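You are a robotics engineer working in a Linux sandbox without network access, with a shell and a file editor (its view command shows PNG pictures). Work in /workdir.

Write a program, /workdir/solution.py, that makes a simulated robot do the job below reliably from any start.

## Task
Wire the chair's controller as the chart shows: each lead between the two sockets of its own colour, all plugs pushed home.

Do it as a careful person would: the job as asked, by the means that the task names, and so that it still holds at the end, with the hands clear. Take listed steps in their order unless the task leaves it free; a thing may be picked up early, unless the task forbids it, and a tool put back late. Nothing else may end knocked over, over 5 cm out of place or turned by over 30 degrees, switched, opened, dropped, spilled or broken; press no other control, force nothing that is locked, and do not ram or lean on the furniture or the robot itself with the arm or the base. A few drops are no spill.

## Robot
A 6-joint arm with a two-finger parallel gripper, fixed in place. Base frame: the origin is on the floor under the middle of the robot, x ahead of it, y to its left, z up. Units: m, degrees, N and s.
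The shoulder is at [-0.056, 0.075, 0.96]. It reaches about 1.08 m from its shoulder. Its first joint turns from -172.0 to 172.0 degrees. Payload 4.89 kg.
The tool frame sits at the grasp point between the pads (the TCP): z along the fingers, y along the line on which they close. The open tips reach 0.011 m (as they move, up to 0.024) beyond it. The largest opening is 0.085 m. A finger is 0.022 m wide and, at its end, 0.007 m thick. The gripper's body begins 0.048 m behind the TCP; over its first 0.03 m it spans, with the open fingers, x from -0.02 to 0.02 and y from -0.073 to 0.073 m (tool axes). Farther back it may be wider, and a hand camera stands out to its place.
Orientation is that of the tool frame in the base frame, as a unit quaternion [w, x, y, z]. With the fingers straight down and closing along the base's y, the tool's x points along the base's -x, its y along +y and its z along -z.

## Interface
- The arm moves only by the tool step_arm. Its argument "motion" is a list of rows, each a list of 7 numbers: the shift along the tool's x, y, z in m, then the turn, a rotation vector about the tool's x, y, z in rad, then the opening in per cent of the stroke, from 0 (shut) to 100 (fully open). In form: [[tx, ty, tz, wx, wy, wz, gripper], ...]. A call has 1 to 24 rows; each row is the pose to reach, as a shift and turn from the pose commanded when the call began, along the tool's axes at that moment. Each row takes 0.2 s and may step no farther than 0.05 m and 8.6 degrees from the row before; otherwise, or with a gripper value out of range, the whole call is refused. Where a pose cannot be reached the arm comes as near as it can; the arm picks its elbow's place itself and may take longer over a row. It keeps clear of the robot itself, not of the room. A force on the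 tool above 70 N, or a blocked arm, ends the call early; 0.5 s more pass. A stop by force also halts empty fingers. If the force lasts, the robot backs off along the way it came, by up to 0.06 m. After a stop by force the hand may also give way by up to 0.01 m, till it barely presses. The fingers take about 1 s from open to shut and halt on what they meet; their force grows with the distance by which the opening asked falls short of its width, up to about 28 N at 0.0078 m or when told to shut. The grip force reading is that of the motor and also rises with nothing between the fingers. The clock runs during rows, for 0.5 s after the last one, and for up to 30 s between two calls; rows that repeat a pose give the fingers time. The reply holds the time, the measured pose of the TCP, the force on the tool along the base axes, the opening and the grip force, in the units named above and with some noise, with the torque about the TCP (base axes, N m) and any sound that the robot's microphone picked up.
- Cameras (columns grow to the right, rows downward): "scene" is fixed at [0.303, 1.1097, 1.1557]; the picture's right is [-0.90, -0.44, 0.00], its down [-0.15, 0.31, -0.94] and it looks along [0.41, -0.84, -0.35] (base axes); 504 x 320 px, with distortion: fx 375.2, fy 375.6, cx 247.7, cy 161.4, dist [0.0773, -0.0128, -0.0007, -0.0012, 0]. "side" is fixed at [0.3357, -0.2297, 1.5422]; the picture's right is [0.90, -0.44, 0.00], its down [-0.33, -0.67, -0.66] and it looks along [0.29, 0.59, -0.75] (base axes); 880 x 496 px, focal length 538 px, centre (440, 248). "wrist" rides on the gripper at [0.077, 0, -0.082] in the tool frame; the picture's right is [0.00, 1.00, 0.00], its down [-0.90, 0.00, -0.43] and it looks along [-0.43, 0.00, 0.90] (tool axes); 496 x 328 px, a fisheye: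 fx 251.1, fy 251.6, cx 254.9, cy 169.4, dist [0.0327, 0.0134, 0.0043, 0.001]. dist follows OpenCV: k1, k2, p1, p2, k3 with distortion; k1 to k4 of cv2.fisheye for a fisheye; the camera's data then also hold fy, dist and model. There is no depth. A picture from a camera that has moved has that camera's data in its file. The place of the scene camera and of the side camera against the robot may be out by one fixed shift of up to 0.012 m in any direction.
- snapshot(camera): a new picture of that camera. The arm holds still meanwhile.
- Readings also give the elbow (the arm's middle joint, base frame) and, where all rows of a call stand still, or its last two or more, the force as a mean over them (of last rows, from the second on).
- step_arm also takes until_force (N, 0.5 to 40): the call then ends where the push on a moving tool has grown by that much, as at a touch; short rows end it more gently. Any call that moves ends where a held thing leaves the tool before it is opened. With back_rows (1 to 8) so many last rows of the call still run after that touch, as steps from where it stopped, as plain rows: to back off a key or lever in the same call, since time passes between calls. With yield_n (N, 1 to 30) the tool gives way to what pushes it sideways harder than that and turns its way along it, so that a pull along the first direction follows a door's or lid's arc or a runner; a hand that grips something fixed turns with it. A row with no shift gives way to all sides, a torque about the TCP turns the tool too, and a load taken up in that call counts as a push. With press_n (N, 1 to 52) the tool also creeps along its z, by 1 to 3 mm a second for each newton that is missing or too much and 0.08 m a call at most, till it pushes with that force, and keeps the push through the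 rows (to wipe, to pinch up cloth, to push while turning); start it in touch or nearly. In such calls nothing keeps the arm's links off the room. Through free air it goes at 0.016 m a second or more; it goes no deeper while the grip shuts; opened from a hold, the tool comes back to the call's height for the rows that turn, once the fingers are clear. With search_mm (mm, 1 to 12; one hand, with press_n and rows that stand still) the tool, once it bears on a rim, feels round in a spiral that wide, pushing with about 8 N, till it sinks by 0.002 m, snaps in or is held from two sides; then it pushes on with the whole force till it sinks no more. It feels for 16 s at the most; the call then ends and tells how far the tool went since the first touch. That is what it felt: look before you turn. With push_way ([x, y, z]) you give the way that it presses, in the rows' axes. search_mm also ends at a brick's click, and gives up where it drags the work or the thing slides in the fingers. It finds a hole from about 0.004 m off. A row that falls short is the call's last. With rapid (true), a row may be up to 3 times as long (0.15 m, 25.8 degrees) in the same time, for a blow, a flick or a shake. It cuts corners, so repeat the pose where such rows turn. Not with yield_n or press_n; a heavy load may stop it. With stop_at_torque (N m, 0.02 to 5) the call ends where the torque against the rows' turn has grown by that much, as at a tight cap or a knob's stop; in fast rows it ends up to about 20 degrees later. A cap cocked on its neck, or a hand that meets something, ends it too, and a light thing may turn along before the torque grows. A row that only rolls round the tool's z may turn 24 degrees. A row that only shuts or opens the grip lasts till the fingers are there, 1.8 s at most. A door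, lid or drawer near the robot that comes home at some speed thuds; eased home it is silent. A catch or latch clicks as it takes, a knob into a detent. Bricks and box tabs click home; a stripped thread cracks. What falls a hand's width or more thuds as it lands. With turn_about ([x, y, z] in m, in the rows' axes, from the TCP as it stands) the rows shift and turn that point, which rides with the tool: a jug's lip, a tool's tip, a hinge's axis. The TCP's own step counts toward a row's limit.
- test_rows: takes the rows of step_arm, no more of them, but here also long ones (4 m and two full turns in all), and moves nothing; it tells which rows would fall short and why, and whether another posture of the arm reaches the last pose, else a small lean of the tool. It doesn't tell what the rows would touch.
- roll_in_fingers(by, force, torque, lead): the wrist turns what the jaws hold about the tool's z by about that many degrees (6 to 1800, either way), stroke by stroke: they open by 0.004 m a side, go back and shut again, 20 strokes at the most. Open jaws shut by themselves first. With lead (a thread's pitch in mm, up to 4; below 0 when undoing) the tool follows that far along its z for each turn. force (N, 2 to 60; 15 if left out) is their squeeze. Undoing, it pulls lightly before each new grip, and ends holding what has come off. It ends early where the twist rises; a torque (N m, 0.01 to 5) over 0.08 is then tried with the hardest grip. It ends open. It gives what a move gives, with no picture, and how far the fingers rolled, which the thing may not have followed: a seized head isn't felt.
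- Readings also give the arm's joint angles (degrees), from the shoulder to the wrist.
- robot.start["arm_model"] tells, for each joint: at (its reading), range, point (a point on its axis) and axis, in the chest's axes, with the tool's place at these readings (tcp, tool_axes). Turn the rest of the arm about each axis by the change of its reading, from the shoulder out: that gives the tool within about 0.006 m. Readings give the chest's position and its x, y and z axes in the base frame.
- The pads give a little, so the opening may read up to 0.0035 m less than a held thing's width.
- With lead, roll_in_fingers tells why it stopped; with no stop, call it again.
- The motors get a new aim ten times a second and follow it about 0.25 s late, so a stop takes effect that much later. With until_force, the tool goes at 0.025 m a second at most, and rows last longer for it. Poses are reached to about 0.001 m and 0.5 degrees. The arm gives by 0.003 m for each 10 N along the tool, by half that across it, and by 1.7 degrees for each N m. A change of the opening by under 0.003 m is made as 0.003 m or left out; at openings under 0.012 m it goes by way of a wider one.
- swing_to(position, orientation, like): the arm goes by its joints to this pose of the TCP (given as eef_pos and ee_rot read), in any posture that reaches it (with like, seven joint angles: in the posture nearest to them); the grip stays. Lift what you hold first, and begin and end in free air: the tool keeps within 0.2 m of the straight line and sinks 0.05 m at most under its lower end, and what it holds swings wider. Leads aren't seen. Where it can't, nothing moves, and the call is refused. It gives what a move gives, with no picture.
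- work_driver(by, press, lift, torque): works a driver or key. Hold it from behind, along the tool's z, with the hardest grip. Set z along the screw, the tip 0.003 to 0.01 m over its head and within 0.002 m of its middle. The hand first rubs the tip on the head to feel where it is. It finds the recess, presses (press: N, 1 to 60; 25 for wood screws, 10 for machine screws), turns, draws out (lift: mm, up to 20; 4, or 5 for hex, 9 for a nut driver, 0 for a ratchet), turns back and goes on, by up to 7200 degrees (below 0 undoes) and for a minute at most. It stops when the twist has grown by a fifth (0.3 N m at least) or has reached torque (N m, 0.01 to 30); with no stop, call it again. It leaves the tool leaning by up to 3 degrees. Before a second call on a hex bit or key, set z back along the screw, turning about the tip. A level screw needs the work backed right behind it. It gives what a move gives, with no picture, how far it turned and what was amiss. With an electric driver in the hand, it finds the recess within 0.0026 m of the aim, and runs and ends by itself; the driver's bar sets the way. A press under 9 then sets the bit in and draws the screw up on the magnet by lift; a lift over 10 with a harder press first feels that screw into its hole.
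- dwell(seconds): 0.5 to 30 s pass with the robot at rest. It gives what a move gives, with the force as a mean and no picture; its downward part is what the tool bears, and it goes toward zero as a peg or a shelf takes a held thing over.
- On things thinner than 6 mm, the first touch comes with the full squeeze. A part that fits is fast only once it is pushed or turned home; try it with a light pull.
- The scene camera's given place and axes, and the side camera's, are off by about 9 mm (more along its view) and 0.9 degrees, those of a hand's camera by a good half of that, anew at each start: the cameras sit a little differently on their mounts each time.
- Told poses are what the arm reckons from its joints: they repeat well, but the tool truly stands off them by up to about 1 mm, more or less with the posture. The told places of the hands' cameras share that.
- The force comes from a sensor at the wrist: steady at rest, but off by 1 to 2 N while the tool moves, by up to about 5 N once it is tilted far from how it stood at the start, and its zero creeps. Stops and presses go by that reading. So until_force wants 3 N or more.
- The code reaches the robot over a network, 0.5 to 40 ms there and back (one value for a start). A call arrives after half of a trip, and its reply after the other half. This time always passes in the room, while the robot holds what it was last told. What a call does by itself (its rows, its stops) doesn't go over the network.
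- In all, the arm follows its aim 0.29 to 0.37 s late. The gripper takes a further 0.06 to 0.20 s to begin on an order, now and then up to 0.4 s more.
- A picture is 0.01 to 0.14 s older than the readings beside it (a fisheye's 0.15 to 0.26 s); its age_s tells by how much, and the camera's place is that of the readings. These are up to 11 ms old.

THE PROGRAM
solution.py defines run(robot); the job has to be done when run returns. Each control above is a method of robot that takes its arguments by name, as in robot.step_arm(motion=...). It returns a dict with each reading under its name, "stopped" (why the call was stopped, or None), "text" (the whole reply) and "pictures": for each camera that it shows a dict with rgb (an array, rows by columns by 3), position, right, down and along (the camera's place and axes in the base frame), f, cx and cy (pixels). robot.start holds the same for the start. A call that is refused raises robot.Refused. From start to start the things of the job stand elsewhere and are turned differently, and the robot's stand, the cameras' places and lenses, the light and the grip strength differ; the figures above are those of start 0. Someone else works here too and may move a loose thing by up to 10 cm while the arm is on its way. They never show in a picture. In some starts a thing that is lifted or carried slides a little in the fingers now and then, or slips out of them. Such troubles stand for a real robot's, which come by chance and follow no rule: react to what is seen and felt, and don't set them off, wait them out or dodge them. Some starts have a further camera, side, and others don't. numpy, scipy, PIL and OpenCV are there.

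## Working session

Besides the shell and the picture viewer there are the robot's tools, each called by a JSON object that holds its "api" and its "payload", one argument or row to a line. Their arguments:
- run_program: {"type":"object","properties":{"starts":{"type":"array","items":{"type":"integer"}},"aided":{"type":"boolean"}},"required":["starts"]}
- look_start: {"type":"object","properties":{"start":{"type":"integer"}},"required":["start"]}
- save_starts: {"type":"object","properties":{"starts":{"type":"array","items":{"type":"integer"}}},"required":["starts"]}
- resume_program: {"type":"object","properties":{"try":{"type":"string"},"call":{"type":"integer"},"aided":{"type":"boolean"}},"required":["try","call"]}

Start 0 reads:
time_s: 0.0
eef_pos: [0.2403, 0.5267, 1.0731]
ee_rot: [0.0, 0.0, 1.0, 0.0]
contact_force: [0.0, 0.0, 0.0]
moment: [0.0, 0.0, 0.0]
gripper_width: 0.0852
finger_force: 0.0
joint angles: [57.2, 7.3, 0.0, 92.5, 99.8, 90.0, 57.1]
elbow: [0.0833, 0.049, 1.3819]
chest position: [0.0002, -0.0002, 0.9601]
chest axes: [[1.0, 0.0, 0.0], [0.0, 1.0, 0.0], [0.0, 0.0, 1.0]]
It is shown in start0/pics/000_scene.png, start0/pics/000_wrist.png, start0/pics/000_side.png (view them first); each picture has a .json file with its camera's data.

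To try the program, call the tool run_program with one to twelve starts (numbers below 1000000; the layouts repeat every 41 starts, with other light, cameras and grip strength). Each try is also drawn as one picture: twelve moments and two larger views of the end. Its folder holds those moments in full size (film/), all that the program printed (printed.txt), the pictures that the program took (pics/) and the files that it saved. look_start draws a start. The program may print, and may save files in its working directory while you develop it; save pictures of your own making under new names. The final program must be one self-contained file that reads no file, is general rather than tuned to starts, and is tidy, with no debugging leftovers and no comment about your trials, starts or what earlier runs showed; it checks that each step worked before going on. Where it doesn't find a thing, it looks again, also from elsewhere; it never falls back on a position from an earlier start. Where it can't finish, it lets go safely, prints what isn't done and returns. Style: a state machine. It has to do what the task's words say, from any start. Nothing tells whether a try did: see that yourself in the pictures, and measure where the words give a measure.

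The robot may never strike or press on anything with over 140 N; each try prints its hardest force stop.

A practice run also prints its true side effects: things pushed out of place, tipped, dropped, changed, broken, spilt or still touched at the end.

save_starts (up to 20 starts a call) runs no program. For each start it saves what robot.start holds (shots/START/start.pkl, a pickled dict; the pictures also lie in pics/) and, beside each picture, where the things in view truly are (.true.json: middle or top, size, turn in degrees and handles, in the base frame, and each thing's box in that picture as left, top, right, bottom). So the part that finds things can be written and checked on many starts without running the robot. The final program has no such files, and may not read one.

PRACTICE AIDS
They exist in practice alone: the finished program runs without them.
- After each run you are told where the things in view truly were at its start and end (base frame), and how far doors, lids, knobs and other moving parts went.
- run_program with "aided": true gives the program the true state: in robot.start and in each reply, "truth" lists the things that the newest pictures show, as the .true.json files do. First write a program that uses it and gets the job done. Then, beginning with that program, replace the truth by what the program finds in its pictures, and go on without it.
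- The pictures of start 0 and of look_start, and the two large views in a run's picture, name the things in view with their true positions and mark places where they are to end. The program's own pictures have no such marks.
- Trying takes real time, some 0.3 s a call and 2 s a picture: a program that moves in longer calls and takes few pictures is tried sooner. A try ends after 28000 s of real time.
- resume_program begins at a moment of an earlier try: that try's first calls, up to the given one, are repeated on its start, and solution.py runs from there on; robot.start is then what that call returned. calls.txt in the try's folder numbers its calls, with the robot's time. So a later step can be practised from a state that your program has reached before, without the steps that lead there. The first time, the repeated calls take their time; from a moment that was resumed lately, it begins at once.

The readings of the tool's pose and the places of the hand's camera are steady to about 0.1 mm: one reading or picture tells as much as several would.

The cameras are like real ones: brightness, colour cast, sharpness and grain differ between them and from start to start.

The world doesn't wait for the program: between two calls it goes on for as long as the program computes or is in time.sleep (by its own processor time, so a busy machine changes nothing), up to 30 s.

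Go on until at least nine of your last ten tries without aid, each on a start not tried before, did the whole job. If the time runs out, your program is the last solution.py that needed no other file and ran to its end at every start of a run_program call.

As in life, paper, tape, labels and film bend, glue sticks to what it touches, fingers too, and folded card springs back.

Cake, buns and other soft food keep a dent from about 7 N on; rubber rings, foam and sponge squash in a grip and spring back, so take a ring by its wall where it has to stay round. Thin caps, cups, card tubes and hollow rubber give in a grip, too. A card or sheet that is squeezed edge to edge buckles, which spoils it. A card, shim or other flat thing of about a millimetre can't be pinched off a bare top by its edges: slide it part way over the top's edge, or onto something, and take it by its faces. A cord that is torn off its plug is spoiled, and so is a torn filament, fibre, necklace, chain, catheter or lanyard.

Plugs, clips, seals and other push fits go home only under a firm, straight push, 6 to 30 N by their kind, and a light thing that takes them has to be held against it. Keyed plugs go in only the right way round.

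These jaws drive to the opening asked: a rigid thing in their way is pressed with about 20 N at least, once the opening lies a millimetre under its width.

```bash
cd /workdir; ls -laR . | head -50; cat start0/pics/*.json; nproc; python3 -V; python3 -c "import cv2, scipy, numpy; print(cv2.__version__, scipy.__version__, numpy.__version__)"; pip list 2>/dev/null
```

```text
.:
total 16
drwxr-xr-x  4 agent agent 4096 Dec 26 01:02 .
drwxr-xr-x 22 root  root  4096 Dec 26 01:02 ..
drwxr-xr-x  2 agent agent 4096 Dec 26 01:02 pics
drwxr-xr-x  3 agent agent 4096 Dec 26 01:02 start0

./pics:
total 8
drwxr-xr-x 2 agent agent 4096 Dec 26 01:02 .
drwxr-xr-x 4 agent agent 4096 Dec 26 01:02 ..

./start0:
total 12
drwxr-xr-x 3 agent agent 4096 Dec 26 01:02 .
drwxr-xr-x 4 agent agent 4096 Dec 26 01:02 ..
drwxr-xr-x 2 agent agent 4096 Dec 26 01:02 pics

./start0/pics:
total 1180
drwxr-xr-x 2 agent agent   4096 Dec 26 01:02 .
drwxr-xr-x 3 agent agent   4096 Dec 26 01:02 ..
-rw-r--r-- 1 agent agent    277 Jan  1  1970 000_scene.json
-rw-r--r-- 1 agent agent 244550 Jan  1  1970 000_scene.png
-rw-r--r-- 1 agent agent    197 Jan  1  1970 000_side.json
-rw-r--r-- 1 agent agent 715740 Jan  1  1970 000_side.png
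-rw-r--r-- 1 agent agent    267 Jan  1  1970 000_wrist.json
-rw-r--r-- 1 agent agent 222513 Jan  1  1970 000_wrist.png
{"position": [0.303, 1.1097, 1.1557], "right": [-0.8994, -0.4371, 0.0], "down": [-0.1518, 0.3124, -0.9378], "along": [0.4099, -0.8434, -0.3473], "f": 375.2, "cx": 247.7, "cy": 161.4, "fy": 375.6, "dist": [0.0773, -0.0128, -0.0007, -0.0012, 0], "model": "radial", "age_s": 0.02}{"position": [0.3357, -0.2297, 1.5422], "right": [0.8959, -0.4442, 0.0], "down": [-0.3343, -0.6742, -0.6585], "along": [0.2925, 0.59, -0.7525], "f": 537.5, "cx": 440.0, "cy": 248.0, "age_s": 0.023}{"position": [0.1629, 0.527, 1.1545], "right": [-0.0006, 1.0, -0.0005], "down": [0.902, 0.0007, 0.4318], "along": [0.4318, -0.0001, -0.902], "f": 251.1, "cx": 254.9, "cy": 169.4, "fy": 251.6, "dist": [0.0327, 0.0134, 0.0043, 0.001], "model": "fisheye", "age_s": 0.23}2
Python 3.13.15
4.12.0 1.16.1 2.3.5
```

View /workdir/start0/pics/000_scene.png

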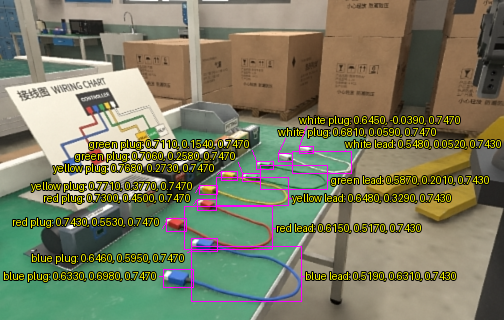

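View /workdir/start0/pics/000_wrist.png

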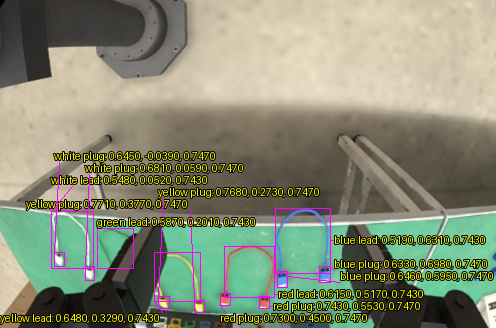

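View /workdir/start0/pics/000_side.png

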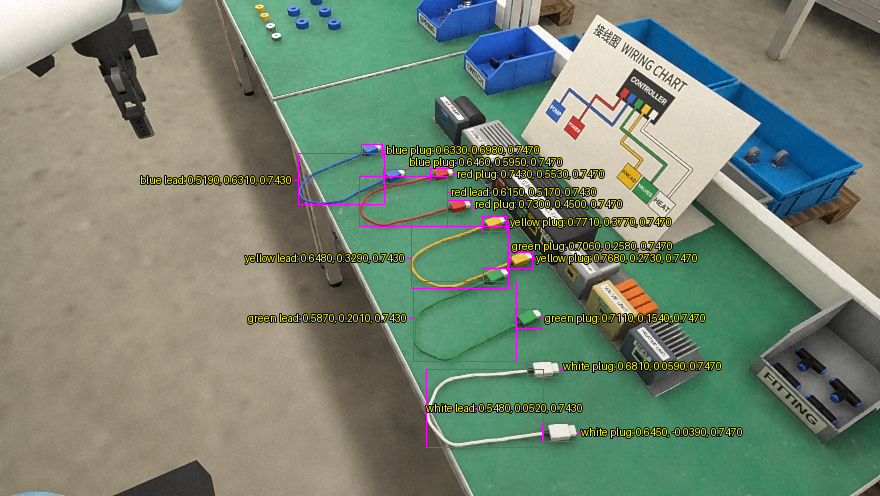

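{"api": "save_starts", "payload": {
  "starts": [0,1,2,3,4,5,6,7,8,9,10,11,12,13,14,15,16,17,18,19]
}}

```text
shots/0: start.pkl, pics/000_scene.true.json, pics/000_wrist.true.json, pics/000_side.true.json
shots/1: start.pkl, pics/000_scene.true.json, pics/000_wrist.true.json, pics/000_side.true.json
shots/2: start.pkl, pics/000_scene.true.json, pics/000_wrist.true.json, pics/000_side.true.json
shots/3: start.pkl, pics/000_scene.true.json, pics/000_wrist.true.json, pics/000_side.true.json
shots/4: start.pkl, pics/000_scene.true.json, pics/000_wrist.true.json, pics/000_side.true.json
shots/5: start.pkl, pics/000_scene.true.json, pics/000_wrist.true.json, pics/000_side.true.json
shots/6: start.pkl, pics/000_scene.true.json, pics/000_wrist.true.json, pics/000_side.true.json
shots/7: start.pkl, pics/000_scene.true.json, pics/000_wrist.true.json, pics/000_side.true.json
shots/8: start.pkl, pics/000_scene.true.json, pics/000_wrist.true.json, pics/000_side.true.json
shots/9: start.pkl, pics/000_scene.true.json, pics/000_wrist.true.json, pics/000_side.true.json
shots/10: start.pkl, pics/000_scene.true.json, pics/000_wrist.true.json, pics/000_side.true.json
shots/11: start.pkl, pics/000_scene.true.json, pics/000_wrist.true.json, pics/000_side.true.json
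shots/12: start.pkl, pics/000_scene.true.json, pics/000_wrist.true.json, pics/000_side.true.json
shots/13: start.pkl, pics/000_scene.true.json, pics/000_wrist.true.json, pics/000_side.true.json
shots/14: start.pkl, pics/000_scene.true.json, pics/000_wrist.true.json, pics/000_side.true.json
shots/15: start.pkl, pics/000_scene.true.json, pics/000_wrist.true.json, pics/000_side.true.json
shots/16: start.pkl, pics/000_scene.true.json, pics/000_wrist.true.json, pics/000_side.true.json
shots/17: start.pkl, pics/000_scene.true.json, pics/000_wrist.true.json, pics/000_side.true.json
shots/18: start.pkl, pics/000_scene.true.json, pics/000_wrist.true.json, pics/000_side.true.json
shots/19: start.pkl, pics/000_scene.true.json, pics/000_wrist.true.json, pics/000_side.true.json
```

{"api": "look_start", "payload": {
  "start": 1
}}

```text
time_s: 0.0
eef_pos: [0.3798, 0.3345, 1.0119]
ee_rot: [0.0, 0.0, 1.0, 0.0]
contact_force: [0.0, 0.0, 0.0]
moment: [0.0, 0.0, 0.0]
gripper_width: 0.0851
finger_force: 0.1
joint angles: [29.5, -3.6, 0.0, 113.0, 109.4, 90.0, 29.5]
elbow: [0.0331, -0.007, 1.3839]
chest position: [0.0002, -0.0001, 0.96]
chest axes: [[1.0, 0.0, 0.0], [0.0, 1.0, 0.0], [0.0, 0.0, 1.0]]
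pictures: runs/002_start1/pics/000_scene.png, runs/002_start1/pics/000_wrist.png, runs/002_start1/pics/000_side.png
```

```bash
cd /workdir; ls -R shots/0 shots/1; cat shots/0/pics/000_side.true.json; echo; python3 -c "
import pickle
s=pickle.load(open('shots/0/start.pkl','rb'))
for k,v in s.items():
    if k=='pictures':
        for c,p in v.items(): print(c,{a:(b if a!='rgb' else b.shape) for a,b in p.items()})
    else: print(k,':',v)
"
```

```text
shots/0:
pics
start.pkl

shots/0/pics:
000_scene.json
000_scene.png
000_scene.true.json
000_side.json
000_side.png
000_side.true.json
000_wrist.json
000_wrist.png
000_wrist.true.json

shots/1:
pics
start.pkl

shots/1/pics:
000_scene.json
000_scene.png
000_scene.true.json
000_side.json
000_side.png
000_side.true.json
000_wrist.json
000_wrist.png
000_wrist.true.json
{"time_s": 0.0, "things": [{"name": "red lead", "centre": [0.615, 0.517, 0.743], "corners": [[0.557, 0.48, 0.742], [0.702, 0.453, 0.747], [0.715, 0.557, 0.747], [0.561, 0.557, 0.742]], "top_z": 0.747, "box": [359, 176, 447, 226]}, {"name": "red plug", "centre": [0.73, 0.45, 0.747], "size": [0.02, 0.014, 0.04], "yaw": -97.0, "tilt": 90, "foot_top_z": [0.74, 0.754], "box": [447, 200, 471, 213]}, {"name": "red plug", "centre": [0.743, 0.553, 0.747], "size": [0.02, 0.014, 0.04], "yaw": -97.0, "tilt": 90, "foot_top_z": [0.74, 0.754], "box": [430, 168, 453, 181]}, {"name": "blue lead", "centre": [0.519, 0.631, 0.743], "corners": [[0.448, 0.648, 0.742], [0.469, 0.588, 0.742], [0.619, 0.591, 0.747], [0.606, 0.694, 0.747]], "top_z": 0.747, "box": [298, 153, 384, 204]}, {"name": "blue plug", "centre": [0.646, 0.595, 0.747], "size": [0.02, 0.014, 0.04], "yaw": -83.0, "tilt": 90, "foot_top_z": [0.74, 0.754], "box": [383, 169, 405, 183]}, {"name": "blue plug", "centre": [0.633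, 0.698, 0.747], "size": [0.02, 0.014, 0.04], "yaw": -83.0, "tilt": 90, "foot_top_z": [0.74, 0.754], "box": [361, 144, 382, 157]}, {"name": "yellow lead", "centre": [0.648, 0.329, 0.743], "corners": [[0.582, 0.362, 0.742], [0.596, 0.29, 0.742], [0.74, 0.274, 0.747], [0.743, 0.378, 0.747]], "top_z": 0.747, "box": [411, 226, 508, 288]}, {"name": "yellow plug", "centre": [0.771, 0.377, 0.747], "size": [0.02, 0.014, 0.04], "yaw": -92.0, "tilt": 90, "foot_top_z": [0.74, 0.754], "box": [482, 216, 506, 231]}, {"name": "yellow plug", "centre": [0.768, 0.273, 0.747], "size": [0.02, 0.014, 0.04], "yaw": -92.0, "tilt": 90, "foot_top_z": [0.74, 0.754], "box": [507, 252, 532, 268]}, {"name": "green lead", "centre": [0.587, 0.201, 0.743], "corners": [[0.529, 0.237, 0.742], [0.534, 0.155, 0.742], [0.683, 0.153, 0.747], [0.678, 0.257, 0.747]], "top_z": 0.747, "box": [413, 281, 516, 361]}, {"name": "green plug", "centre": [0.706, 0.258, 0.747], "size": [0.02, 0.014, 0.04], "yaw": -88.0, "tilt": 90, "foot_top_z": [0.74, 0.754], "box": [483, 268, 508, 285]}, {"name": "green plug", "centre": [0.711, 0.154, 0.747], "size": [0.02, 0.014, 0.04], "yaw": -88.0, "tilt": 90, "foot_top_z": [0.74, 0.754], "box": [515, 309, 541, 328]}, {"name": "white lead", "centre": [0.548, 0.052, 0.743], "corners": [[0.482, 0.029, 0.742], [0.619, -0.029, 0.747], [0.655, 0.069, 0.747], [0.509, 0.106, 0.742]], "top_z": 0.747, "box": [426, 369, 543, 447]}, {"name": "white plug", "centre": [0.681, 0.059, 0.747], "size": [0.02, 0.014, 0.04], "yaw": -110.0, "tilt": 90, "foot_top_z": [0.74, 0.754], "box": [527, 361, 559, 377]}, {"name": "white plug", "centre": [0.645, -0.039, 0.747], "size": [0.02, 0.014, 0.04], "yaw": -110.0, "tilt": 90, "foot_top_z": [0.74, 0.754], "box": [542, 423, 577, 441]}]}
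stopped : None
text : time_s: 0.0
eef_pos: [0.2403, 0.5267, 1.0731]
ee_rot: [0.0, 0.0, 1.0, 0.0]
contact_force: [0.0, 0.0, 0.0]
moment: [0.0, 0.0, 0.0]
gripper_width: 0.0852
finger_force: 0.0
joint angles: [57.2, 7.3, 0.0, 92.5, 99.8, 90.0, 57.1]
elbow: [0.0833, 0.049, 1.3819]
chest position: [0.0002, -0.0002, 0.9601]
chest axes: [[1.0, 0.0, 0.0], [0.0, 1.0, 0.0], [0.0, 0.0, 1.0]]
time_s : 0.0
eef_pos : [0.2403, 0.5267, 1.0731]
ee_rot : [0.0, 0.0, 1.0, 0.0]
contact_force : [0.0, 0.0, 0.0]
moment : [0.0, 0.0, 0.0]
gripper_width : 0.0852
finger_force : 0.0
joint angles : [57.2, 7.3, 0.0, 92.5, 99.8, 90.0, 57.1]
elbow : [0.0833, 0.049, 1.3819]
chest position : [0.0002, -0.0002, 0.9601]
chest axes : [[1.0, 0.0, 0.0], [0.0, 1.0, 0.0], [0.0, 0.0, 1.0]]
scene {'position': array([0.303 , 1.1097, 1.1557]), 'right': array([-0.8994, -0.4371,  0.    ]), 'down': array([-0.1518,  0.3124, -0.9378]), 'along': array([ 0.4099, -0.8434, -0.3473]), 'f': 375.2, 'cx': 247.7, 'cy': 161.4, 'fy': 375.6, 'dist': array([ 0.0773, -0.0128, -0.0007, -0.0012,  0.    ]), 'model': 'radial', 'age_s': 0.02, 'rgb': (320, 504, 3)}
wrist {'position': array([0.1629, 0.527 , 1.1545]), 'right': array([-6.e-04,  1.e+00, -5.e-04]), 'down': array([9.020e-01, 7.000e-04, 4.318e-01]), 'along': array([ 4.318e-01, -1.000e-04, -9.020e-01]), 'f': 251.1, 'cx': 254.9, 'cy': 169.4, 'fy': 251.6, 'dist': array([0.0327, 0.0134, 0.0043, 0.001 ]), 'model': 'fisheye', 'age_s': 0.23, 'rgb': (328, 496, 3)}
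side {'position': array([ 0.3357, -0.2297,  1.5422]), 'right': array([ 0.8959, -0.4442,  0.    ]), 'down': array([-0.3343, -0.6742, -0.6585]), 'along': array([ 0.2925,  0.59  , -0.7525]), 'f': 537.5, 'cx': 440.0, 'cy': 248.0, 'age_s': 0.023, 'rgb': (496, 880, 3)}
arm_model : {'at': [57.16, 7.29, 0.0, 92.48, 99.81, 90.0, 57.12], 'range': [[-170.0, 170.0], [-95.0, 112.0], [0.0, 0.0], [2.0, 164.0], [-66.0, 273.0], [-170.0, 170.0], [-175.0, 175.0]], 'point': [[0.06, 0.0, 0.0], [-0.0559, 0.0748, 0.0], [-0.0559, 0.0748, 0.0], [0.0833, 0.0491, 0.4216], [0.2929, 0.3737, 0.3551], [0.1862, 0.4425, 0.3551], [0.2404, 0.5266, 0.2552]], 'axis': [[0.0, 0.0, 1.0], [-0.8402, 0.5423, 0.0], [0.0, 0.0, 0.0], [-0.8402, 0.5423, 0.0], [0.8402, -0.5423, 0.0], [-0.5423, -0.8402, -0.0008], [0.0005, 0.0006, -1.0]], 'slides': [False, False, False, False, False, False, False], 'tcp': [0.2405, 0.5267, 0.1131], 'tool_axes': [[-1.0, -0.0006, -0.0005], [-0.0006, 1.0, 0.0006], [0.0005, 0.0006, -1.0]]}
```

View /workdir/runs/002_start1/pics/000_scene.png

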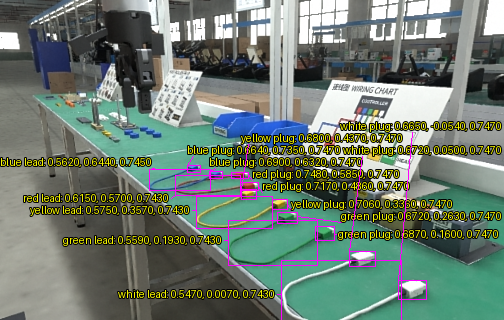

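View /workdir/runs/002_start1/pics/000_side.png

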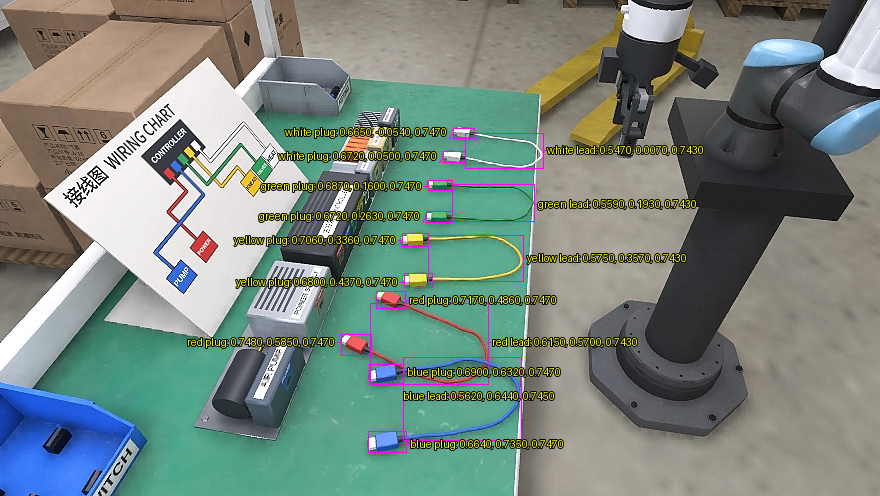

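View /workdir/runs/002_start1/pics/000_wrist.png

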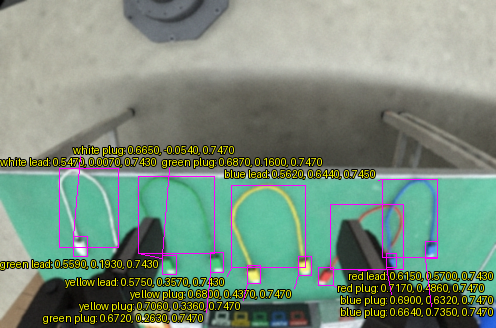

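```bash
cd /workdir; mkdir -p tmp; cat > tools_sheet.py <<'E'
import pickle, numpy as np, cv2, json
ims=[]
for s in range(20):
    d=pickle.load(open(f'shots/{s}/start.pkl','rb'))
    print(s,d['eef_pos'],d['ee_rot'],list(d['pictures']), np.round(d['arm_model']['point'][1],3), d['chest position'], {c:(p['rgb'].shape,round(p['f'])) for c,p in d['pictures'].items()})
    ims.append(d['pictures'])
for name,cam,sz,n in (('side','side',(880,496),4),('wrist','wrist',(496,328),12),('scene','scene',(504,320),12)):
    L=[cv2.resize(p[cam]['rgb'][...,::-1],sz) for p in ims if cam in p]
    cols=2 if cam=='side' else 3
    for k in range(0,len(L),n):
        part=L[k:k+n]
        while len(part)%cols: part.append(part[0]*0)
        cv2.imwrite(f'tmp/{name}_{k//n}.png',np.vstack([np.hstack(part[i:i+cols]) for i in range(0,len(part),cols)]))
E
python3 tools_sheet.py
```

```text
0 [0.2403, 0.5267, 1.0731] [0.0, 0.0, 1.0, 0.0] ['scene', 'wrist', 'side'] [-0.056  0.075  0.   ] [0.0002, -0.0002, 0.9601] {'scene': ((320, 504, 3), 375), 'wrist': ((328, 496, 3), 251), 'side': ((496, 880, 3), 538)}
1 [0.3798, 0.3345, 1.0119] [0.0, 0.0, 1.0, 0.0] ['scene', 'wrist', 'side'] [-0.008  0.12   0.   ] [0.0002, -0.0001, 0.96] {'scene': ((320, 504, 3), 393), 'wrist': ((328, 496, 3), 251), 'side': ((496, 880, 3), 533)}
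2 [0.1231, 0.4787, 1.0909] [0.0, 0.0, 1.0, 0.0] ['scene', 'wrist', 'side'] [-0.066  0.055  0.   ] [-0.0, -0.0002, 0.96] {'scene': ((320, 504, 3), 343), 'wrist': ((328, 496, 3), 251), 'side': ((496, 880, 3), 625)}
3 [0.6179, -0.0778, 1.0402] [-0.001, 0.0, 1.0, 0.0] ['scene', 'wrist', 'side'] [0.111 0.128 0.   ] [-0.0002, 0.0001, 0.9603] {'scene': ((320, 504, 3), 310), 'wrist': ((328, 496, 3), 251), 'side': ((496, 880, 3), 681)}
4 [0.2035, 0.4413, 1.0895] [0.0, 0.0, 1.0, 0.0] ['scene', 'wrist', 'side'] [-0.053  0.079  0.   ] [-0.0, 0.0003, 0.9601] {'scene': ((320, 504, 3), 380), 'wrist': ((328, 496, 3), 251), 'side': ((496, 880, 3), 611)}
5 [0.611, 0.1514, 1.0134] [0.001, 0.0, 1.0, 0.0] ['scene', 'wrist', 'side'] [0.056 0.138 0.   ] [-0.0, 0.0, 0.9601] {'scene': ((320, 504, 3), 362), 'wrist': ((328, 496, 3), 251), 'side': ((496, 880, 3), 681)}
6 [0.5791, -0.0509, 1.0933] [0.0, 0.0, 1.0, 0.0] ['scene', 'wrist', 'side'] [0.108 0.129 0.   ] [-0.0, -0.0001, 0.96] {'scene': ((320, 504, 3), 402), 'wrist': ((328, 496, 3), 251), 'side': ((496, 880, 3), 645)}
7 [0.4987, -0.07, 1.0229] [0.0, 0.0, 1.0, 0.0] ['scene', 'wrist', 'side'] [0.122 0.123 0.   ] [-0.0001, -0.0, 0.9599] {'scene': ((320, 504, 3), 392), 'wrist': ((328, 496, 3), 251), 'side': ((496, 880, 3), 582)}
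8 [0.2794, 0.3813, 1.0181] [-0.001, 0.0, 1.0, 0.0] ['scene', 'wrist', 'side'] [-0.033  0.102  0.   ] [-0.0002, -0.0001, 0.96] {'scene': ((320, 504, 3), 372), 'wrist': ((328, 496, 3), 251), 'side': ((496, 880, 3), 657)}
9 [0.5812, -0.0866, 1.054] [0.0, 0.0, 1.0, 0.0] ['scene', 'wrist', 'side'] [0.116 0.126 0.   ] [0.0, -0.0001, 0.9601] {'scene': ((320, 504, 3), 332), 'wrist': ((328, 496, 3), 251), 'side': ((496, 880, 3), 628)}
10 [0.4802, 0.2861, 1.018] [0.0, 0.0, 1.0, 0.0] ['scene', 'wrist', 'side'] [0.015 0.13  0.   ] [0.0001, -0.0, 0.96] {'scene': ((320, 504, 3), 420), 'wrist': ((328, 496, 3), 251), 'side': ((496, 880, 3), 581)}
11 [0.5283, 0.1772, 1.0101] [0.0, -0.001, 1.0, 0.001] ['scene', 'wrist', 'side'] [0.048 0.137 0.   ] [-0.0002, 0.0002, 0.96] {'scene': ((320, 504, 3), 402), 'wrist': ((328, 496, 3), 251), 'side': ((496, 880, 3), 600)}
12 [0.1295, 0.4726, 1.1014] [0.0, -0.002, 1.0, 0.0] ['scene', 'wrist', 'side'] [-0.065  0.058  0.   ] [-0.0001, 0.0002, 0.9601] {'scene': ((320, 504, 3), 395), 'wrist': ((328, 496, 3), 251), 'side': ((496, 880, 3), 572)}
13 [0.5338, 0.1573, 1.0555] [0.0, 0.0, 1.0, 0.0] ['scene', 'wrist', 'side'] [0.053 0.138 0.   ] [0.0, 0.0, 0.9599] {'scene': ((320, 504, 3), 389), 'wrist': ((328, 496, 3), 251), 'side': ((496, 880, 3), 681)}
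14 [0.4595, -0.0357, 1.028] [0.001, -0.001, 1.0, -0.001] ['scene', 'wrist', 'side'] [0.117 0.126 0.   ] [0.0001, -0.0001, 0.9602] {'scene': ((320, 504, 3), 422), 'wrist': ((328, 496, 3), 251), 'side': ((496, 880, 3), 542)}
15 [0.5104, -0.1623, 1.0251] [0.0, -0.001, 1.0, 0.0] ['scene', 'wrist', 'side'] [0.141 0.112 0.   ] [0.0002, -0.0, 0.9601] {'scene': ((320, 504, 3), 422), 'wrist': ((328, 496, 3), 251), 'side': ((496, 880, 3), 593)}
16 [0.533, 0.1747, 1.0568] [0.001, 0.0, 1.0, -0.001] ['scene', 'wrist', 'side'] [0.048 0.138 0.   ] [0.0002, -0.0, 0.9601] {'scene': ((320, 504, 3), 381), 'wrist': ((328, 496, 3), 251), 'side': ((496, 880, 3), 517)}
17 [0.4883, -0.1106, 1.0411] [0.0, 0.0, 1.0, 0.0] ['scene', 'wrist', 'side'] [0.133 0.117 0.   ] [0.0001, -0.0, 0.96] {'scene': ((320, 504, 3), 351), 'wrist': ((328, 496, 3), 251), 'side': ((496, 880, 3), 681)}
18 [0.2487, 0.4351, 1.0211] [0.0, -0.001, 1.0, 0.0] ['scene', 'wrist', 'side'] [-0.046  0.088  0.   ] [0.0001, 0.0002, 0.96] {'scene': ((320, 504, 3), 387), 'wrist': ((328, 496, 3), 251), 'side': ((496, 880, 3), 635)}
19 [0.5478, 0.1198, 1.0187] [-0.001, -0.001, 1.0, 0.001] ['scene', 'wrist', 'side'] [0.064 0.138 0.   ] [-0.0, 0.0001, 0.96] {'scene': ((320, 504, 3), 370), 'wrist': ((328, 496, 3), 251), 'side': ((496, 880, 3), 592)}
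```

View /workdir/tmp/side_0.png

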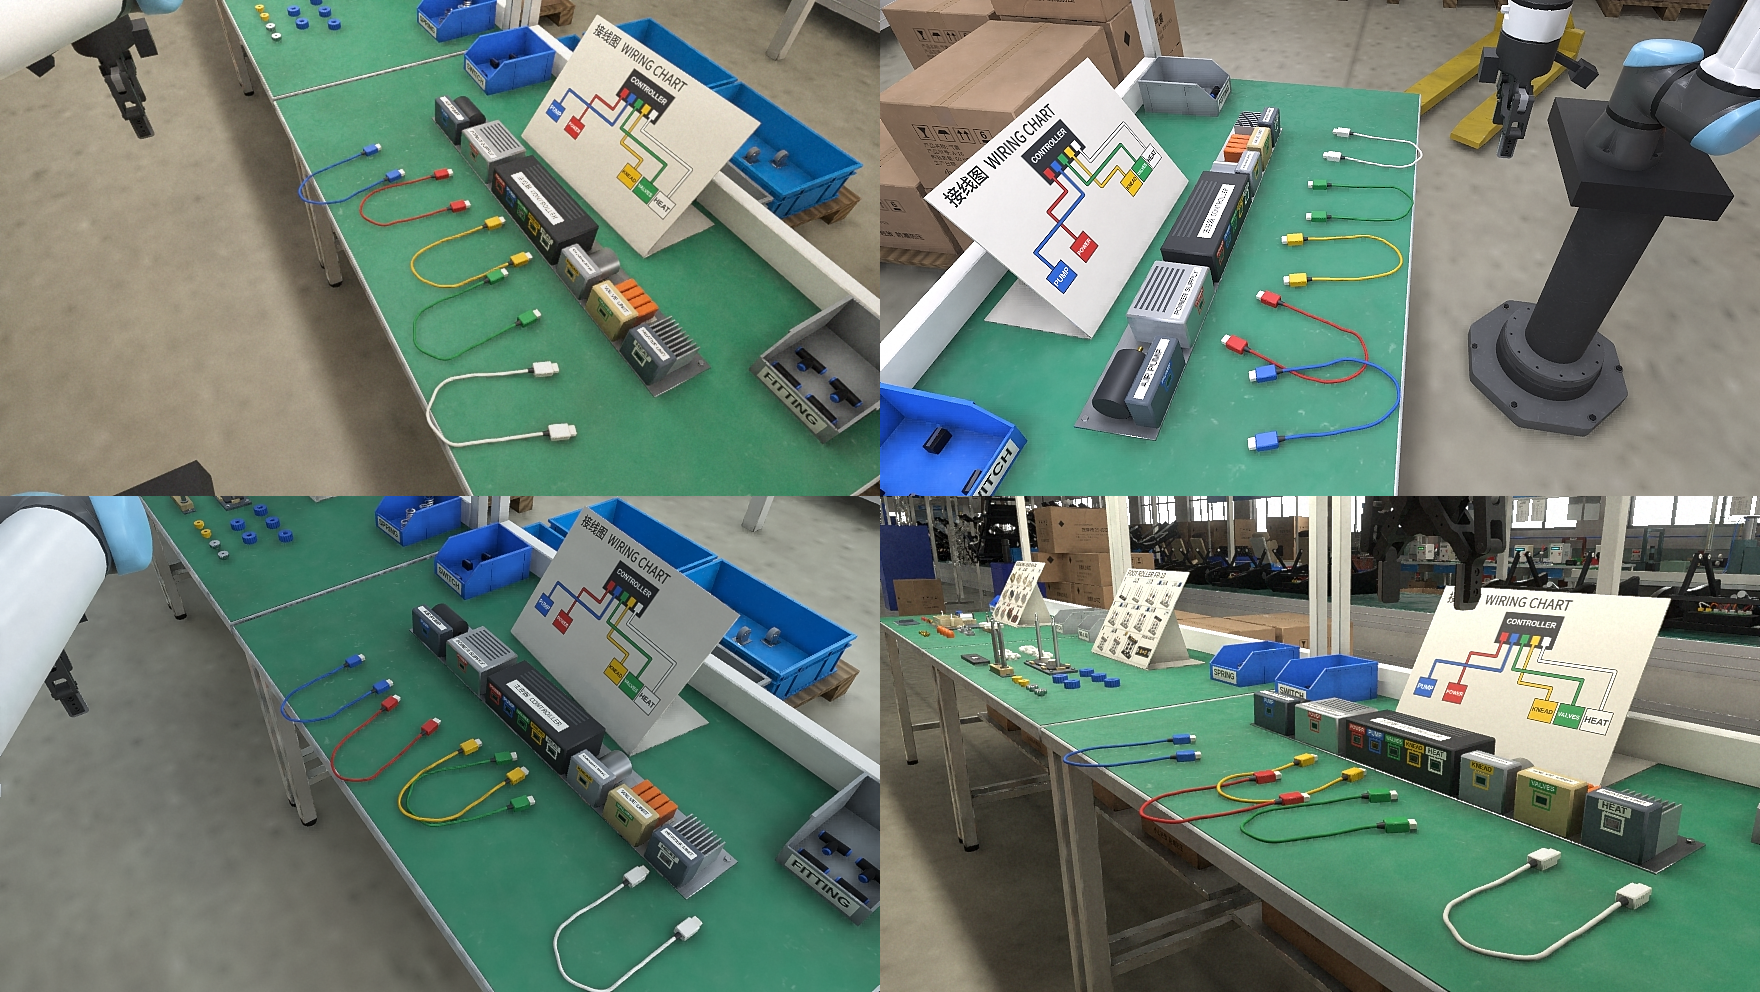

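View /workdir/tmp/wrist_0.png

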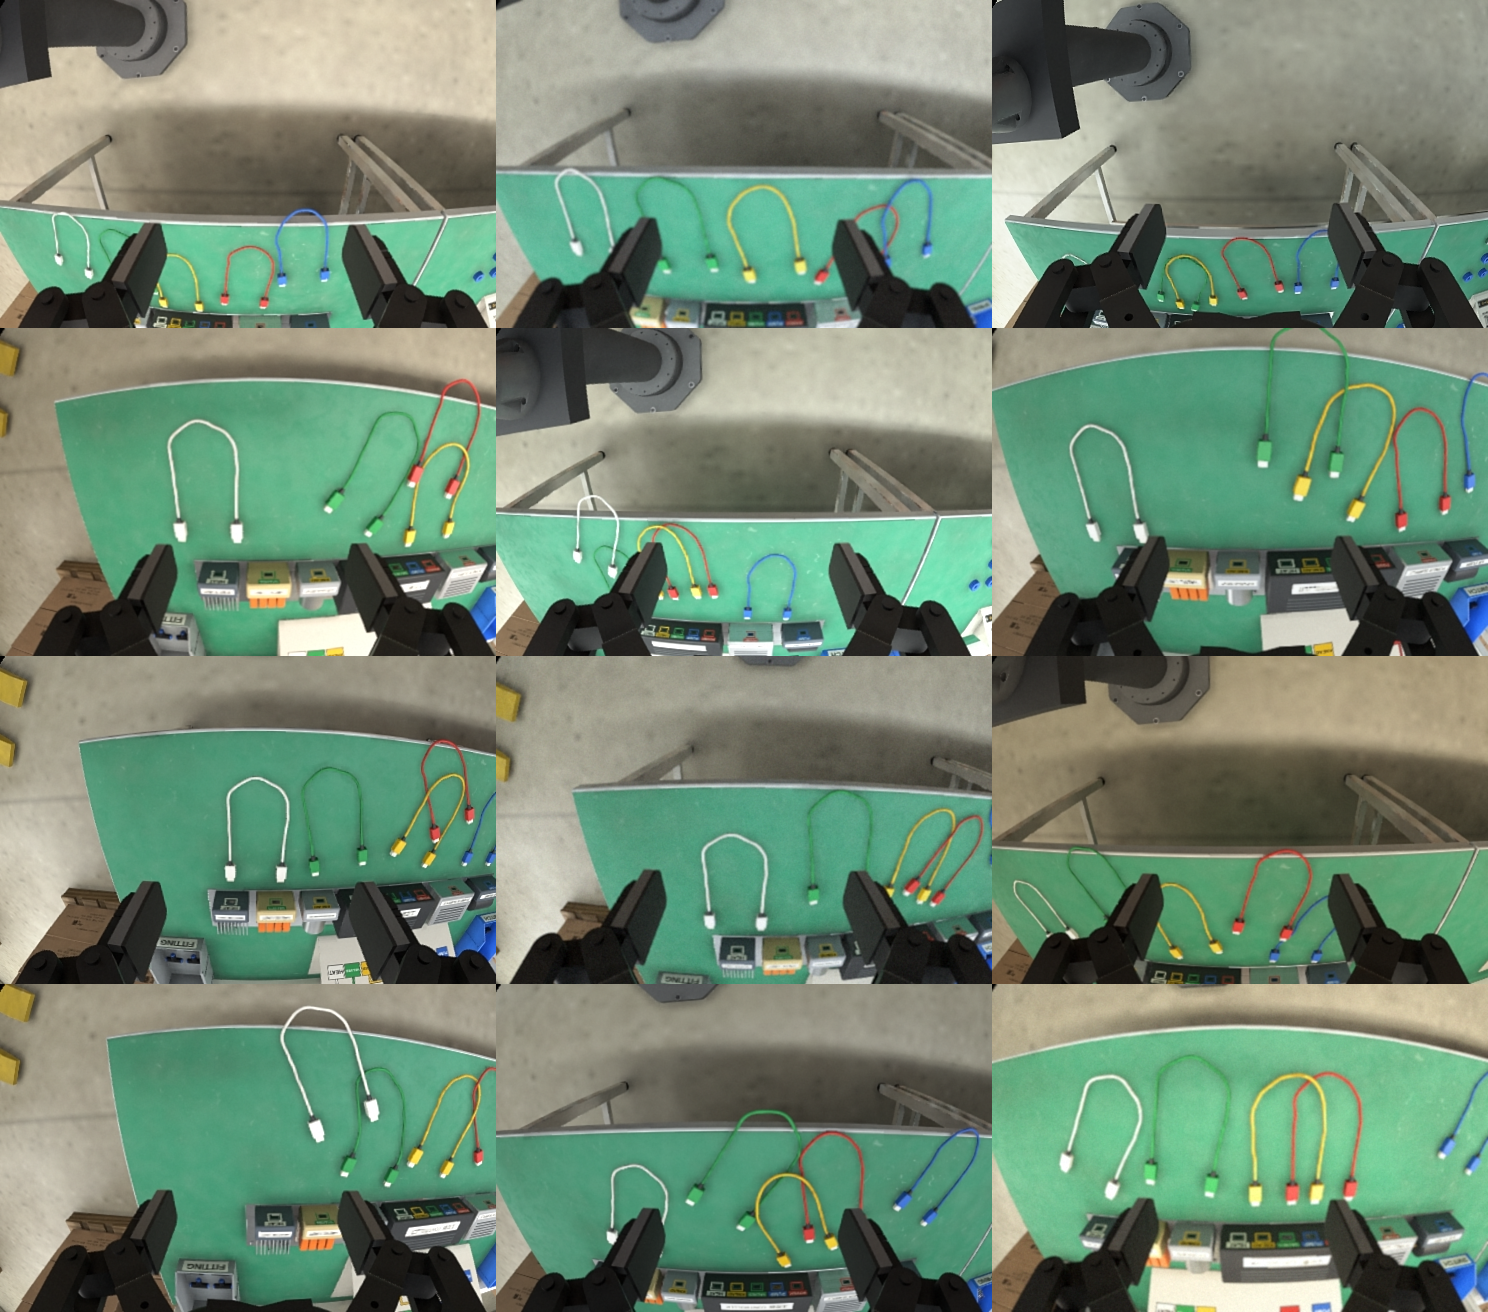

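```bash
cd /workdir; python3 - <<'E'
import json,glob,collections
names=collections.Counter()
for s in range(20):
    T={}
    for c in ('scene','wrist','side'):
        for t in json.load(open(f'shots/{s}/pics/000_{c}.true.json'))['things']:
            names[t['name']]+=1
            T[(t['name'],tuple(t['centre']))]=t
    print(s,' | '.join(f"{k[0][0]} {k[1][0]:.3f} {k[1][1]:.3f} {k[1][2]:.3f} {t['yaw']:.0f} {t['tilt']}" for k,t in sorted(T.items()) if 'plug' in k[0]))
print(names)
E
```

```text
0 b 0.633 0.698 0.747 -83 90 | b 0.646 0.595 0.747 -83 90 | g 0.706 0.258 0.747 -88 90 | g 0.711 0.154 0.747 -88 90 | r 0.730 0.450 0.747 -97 90 | r 0.743 0.553 0.747 -97 90 | w 0.645 -0.039 0.747 -110 90 | w 0.681 0.059 0.747 -110 90 | y 0.768 0.273 0.747 -92 90 | y 0.771 0.377 0.747 -92 90
1 b 0.664 0.735 0.747 -70 90 | b 0.690 0.632 0.747 -69 89 | g 0.672 0.263 0.747 -82 90 | g 0.687 0.160 0.747 -82 90 | r 0.717 0.486 0.747 -106 90 | r 0.748 0.585 0.747 -108 90 | w 0.665 -0.054 0.747 -94 90 | w 0.672 0.050 0.747 -94 90 | y 0.680 0.437 0.747 -76 90 | y 0.706 0.336 0.747 -76 90
2 b 0.606 0.720 0.747 -85 90 | b 0.615 0.616 0.747 -85 90 | g 0.666 0.223 0.747 -103 90 | g 0.704 0.322 0.747 -110 90 | r 0.604 0.565 0.747 -73 90 | r 0.635 0.465 0.747 -73 90 | w 0.725 -0.089 0.747 -90 90 | w 0.725 0.015 0.747 -90 90 | y 0.669 0.380 0.747 -92 90 | y 0.697 0.278 0.747 -88 90
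3 b 0.658 0.475 0.747 -113 90 | b 0.700 0.570 0.747 -113 90 | g 0.729 0.053 0.747 -121 90 | g 0.783 0.142 0.747 -121 90 | r 0.679 0.206 0.747 -103 90 | r 0.702 0.307 0.747 -103 90 | w 0.789 -0.218 0.747 -90 90 | w 0.790 -0.114 0.747 -90 90 | y 0.798 0.338 0.747 -82 90 | y 0.813 0.235 0.747 -82 90
4 b 0.663 0.437 0.747 -93 90 | b 0.668 0.541 0.747 -93 90 | g 0.650 0.167 0.747 -85 90 | g 0.659 0.063 0.747 -85 90 | r 0.579 0.354 0.747 -82 90 | r 0.594 0.251 0.747 -82 90 | w 0.495 -0.002 0.747 -112 90 | w 0.534 0.095 0.747 -111 87 | y 0.584 0.311 0.747 -83 90 | y 0.597 0.208 0.747 -83 90
5 b 0.628 0.683 0.747 -65 90 | b 0.672 0.589 0.747 -65 90 | g 0.633 0.175 0.747 -94 90 | g 0.648 0.286 0.747 -91 89 | r 0.720 0.537 0.747 -71 90 | r 0.754 0.439 0.747 -71 90 | w 0.774 -0.039 0.747 -88 90 | w 0.777 -0.143 0.747 -88 90 | y 0.688 0.235 0.747 -101 90 | y 0.729 0.334 0.747 -107 90
6 b 0.795 0.489 0.747 -94 90 | b 0.802 0.593 0.747 -94 90 | g 0.774 0.173 0.747 -77 90 | g 0.798 0.071 0.747 -77 90 | r 0.676 0.441 0.747 -63 90 | r 0.724 0.348 0.747 -63 90 | w 0.810 -0.101 0.747 -91 90 | w 0.813 0.003 0.747 -91 90 | y 0.755 0.254 0.747 -112 90 | y 0.790 0.353 0.747 -109 90
7 b 0.625 0.591 0.747 -57 90 | b 0.682 0.504 0.747 -57 90 | g 0.723 0.147 0.747 -81 90 | g 0.739 0.045 0.747 -81 90 | r 0.734 0.259 0.747 -116 90 | r 0.778 0.354 0.747 -113 90 | w 0.809 -0.155 0.747 -91 90 | w 0.811 -0.051 0.747 -91 90 | y 0.748 0.202 0.747 -98 90 | y 0.763 0.305 0.747 -98 90
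8 b 0.707 0.443 0.747 -97 90 | b 0.719 0.546 0.747 -97 90 | g 0.582 0.164 0.747 -68 90 | g 0.621 0.068 0.747 -68 90 | r 0.601 0.361 0.747 -104 90 | r 0.625 0.462 0.747 -104 90 | w 0.689 -0.082 0.747 -68 90 | w 0.727 -0.179 0.747 -68 90 | y 0.673 0.311 0.747 -72 90 | y 0.705 0.212 0.747 -72 90
9 b 0.606 0.592 0.747 -128 90 | b 0.670 0.674 0.747 -128 90 | g 0.721 0.086 0.747 -104 90 | g 0.746 0.187 0.747 -104 90 | r 0.655 0.521 0.747 -57 90 | r 0.701 0.429 0.747 -61 90 | w 0.610 0.115 0.747 -66 87 | w 0.651 0.019 0.747 -67 90 | y 0.702 0.233 0.747 -107 90 | y 0.730 0.332 0.747 -104 90
10 b 0.671 0.580 0.747 -119 90 | b 0.721 0.671 0.747 -119 90 | g 0.648 0.190 0.747 -123 90 | g 0.705 0.277 0.747 -123 90 | r 0.718 0.500 0.747 -78 90 | r 0.740 0.399 0.747 -78 90 | w 0.766 -0.009 0.747 -108 90 | w 0.799 0.090 0.747 -108 90 | y 0.766 0.449 0.747 -62 90 | y 0.814 0.357 0.747 -62 90
11 b 0.605 0.550 0.747 -111 90 | b 0.642 0.647 0.747 -111 90 | g 0.655 0.020 0.747 -102 90 | g 0.677 0.121 0.747 -102 90 | r 0.688 0.360 0.747 -87 90 | r 0.693 0.257 0.747 -87 90 | w 0.638 -0.155 0.747 -122 90 | w 0.693 -0.067 0.747 -122 90 | y 0.692 0.299 0.747 -89 90 | y 0.695 0.195 0.747 -89 90
12 b 0.595 0.561 0.747 -81 90 | b 0.615 0.459 0.747 -81 90 | g 0.568 0.284 0.747 -69 90 | g 0.595 0.184 0.747 -72 90 | r 0.561 0.499 0.747 -61 90 | r 0.602 0.399 0.747 -68 90 | w 0.618 -0.018 0.747 -82 90 | w 0.633 -0.121 0.747 -82 90 | y 0.584 0.337 0.747 -93 89 | y 0.586 0.239 0.747 -93 90
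13 b 0.720 0.546 0.747 -124 90 | b 0.778 0.632 0.747 -124 90 | g 0.791 0.123 0.747 -75 90 | g 0.819 0.023 0.747 -75 90 | r 0.759 0.364 0.747 -103 90 | r 0.783 0.465 0.747 -103 90 | w 0.761 -0.082 0.747 -73 90 | w 0.792 -0.182 0.747 -73 90 | y 0.734 0.209 0.747 -110 90 | y 0.769 0.307 0.747 -110 90
14 b 0.618 0.633 0.747 -82 90 | b 0.633 0.530 0.747 -82 90 | g 0.665 0.188 0.747 -88 90 | g 0.670 0.084 0.747 -89 90 | r 0.610 0.301 0.747 -104 90 | r 0.635 0.402 0.747 -104 90 | w 0.511 -0.065 0.747 -114 90 | w 0.555 0.029 0.747 -108 90 | y 0.555 0.243 0.747 -65 90 | y 0.600 0.149 0.747 -64 90
15 b 0.687 0.446 0.747 -97 90 | b 0.700 0.549 0.747 -97 90 | g 0.723 -0.005 0.747 -112 90 | g 0.762 0.089 0.747 -115 90 | r 0.653 0.299 0.747 -95 90 | r 0.662 0.403 0.747 -95 90 | w 0.635 -0.051 0.747 -92 90 | w 0.638 0.054 0.747 -88 88 | y 0.713 0.277 0.747 -66 90 | y 0.736 0.187 0.747 -73 89
16 b 0.641 0.689 0.747 -77 90 | b 0.665 0.588 0.747 -77 90 | g 0.515 0.163 0.747 -62 90 | g 0.564 0.072 0.747 -62 90 | r 0.629 0.345 0.747 -107 90 | r 0.658 0.444 0.747 -107 90 | w 0.624 0.009 0.747 -88 90 | w 0.628 -0.095 0.747 -88 90 | y 0.623 0.192 0.747 -79 90 | y 0.643 0.090 0.747 -79 90
17 b 0.668 0.559 0.747 -118 90 | b 0.717 0.651 0.747 -118 90 | g 0.634 0.228 0.747 -70 90 | g 0.669 0.130 0.747 -72 90 | r 0.728 0.487 0.747 -88 90 | r 0.738 0.383 0.747 -88 90 | w 0.728 -0.039 0.747 -104 90 | w 0.753 0.062 0.747 -104 90 | y 0.717 0.334 0.747 -99 90 | y 0.748 0.434 0.747 -102 90
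18 b 0.738 0.507 0.747 -107 90 | b 0.769 0.606 0.747 -107 90 | g 0.618 0.225 0.747 -38 88 | g 0.673 0.146 0.748 -32 87 | r 0.709 0.247 0.747 -98 90 | r 0.723 0.350 0.747 -98 90 | w 0.677 -0.031 0.747 -105 90 | w 0.705 0.068 0.747 -104 90 | y 0.687 0.304 0.747 -83 90 | y 0.717 0.196 0.747 -80 90
19 b 0.636 0.580 0.747 -80 90 | b 0.656 0.478 0.747 -80 88 | g 0.812 0.083 0.747 -91 90 | g 0.814 0.187 0.747 -91 90 | r 0.797 0.529 0.747 -85 90 | r 0.805 0.426 0.747 -85 90 | w 0.691 0.108 0.747 -71 88 | w 0.723 0.012 0.747 -71 90 | y 0.752 0.243 0.747 -92 90 | y 0.755 0.347 0.747 -92 90
Counter({'red plug': 120, 'blue plug': 120, 'yellow plug': 120, 'green plug': 120, 'white plug': 120, 'red lead': 60, 'blue lead': 60, 'yellow lead': 60, 'green lead': 60, 'white lead': 60})
```

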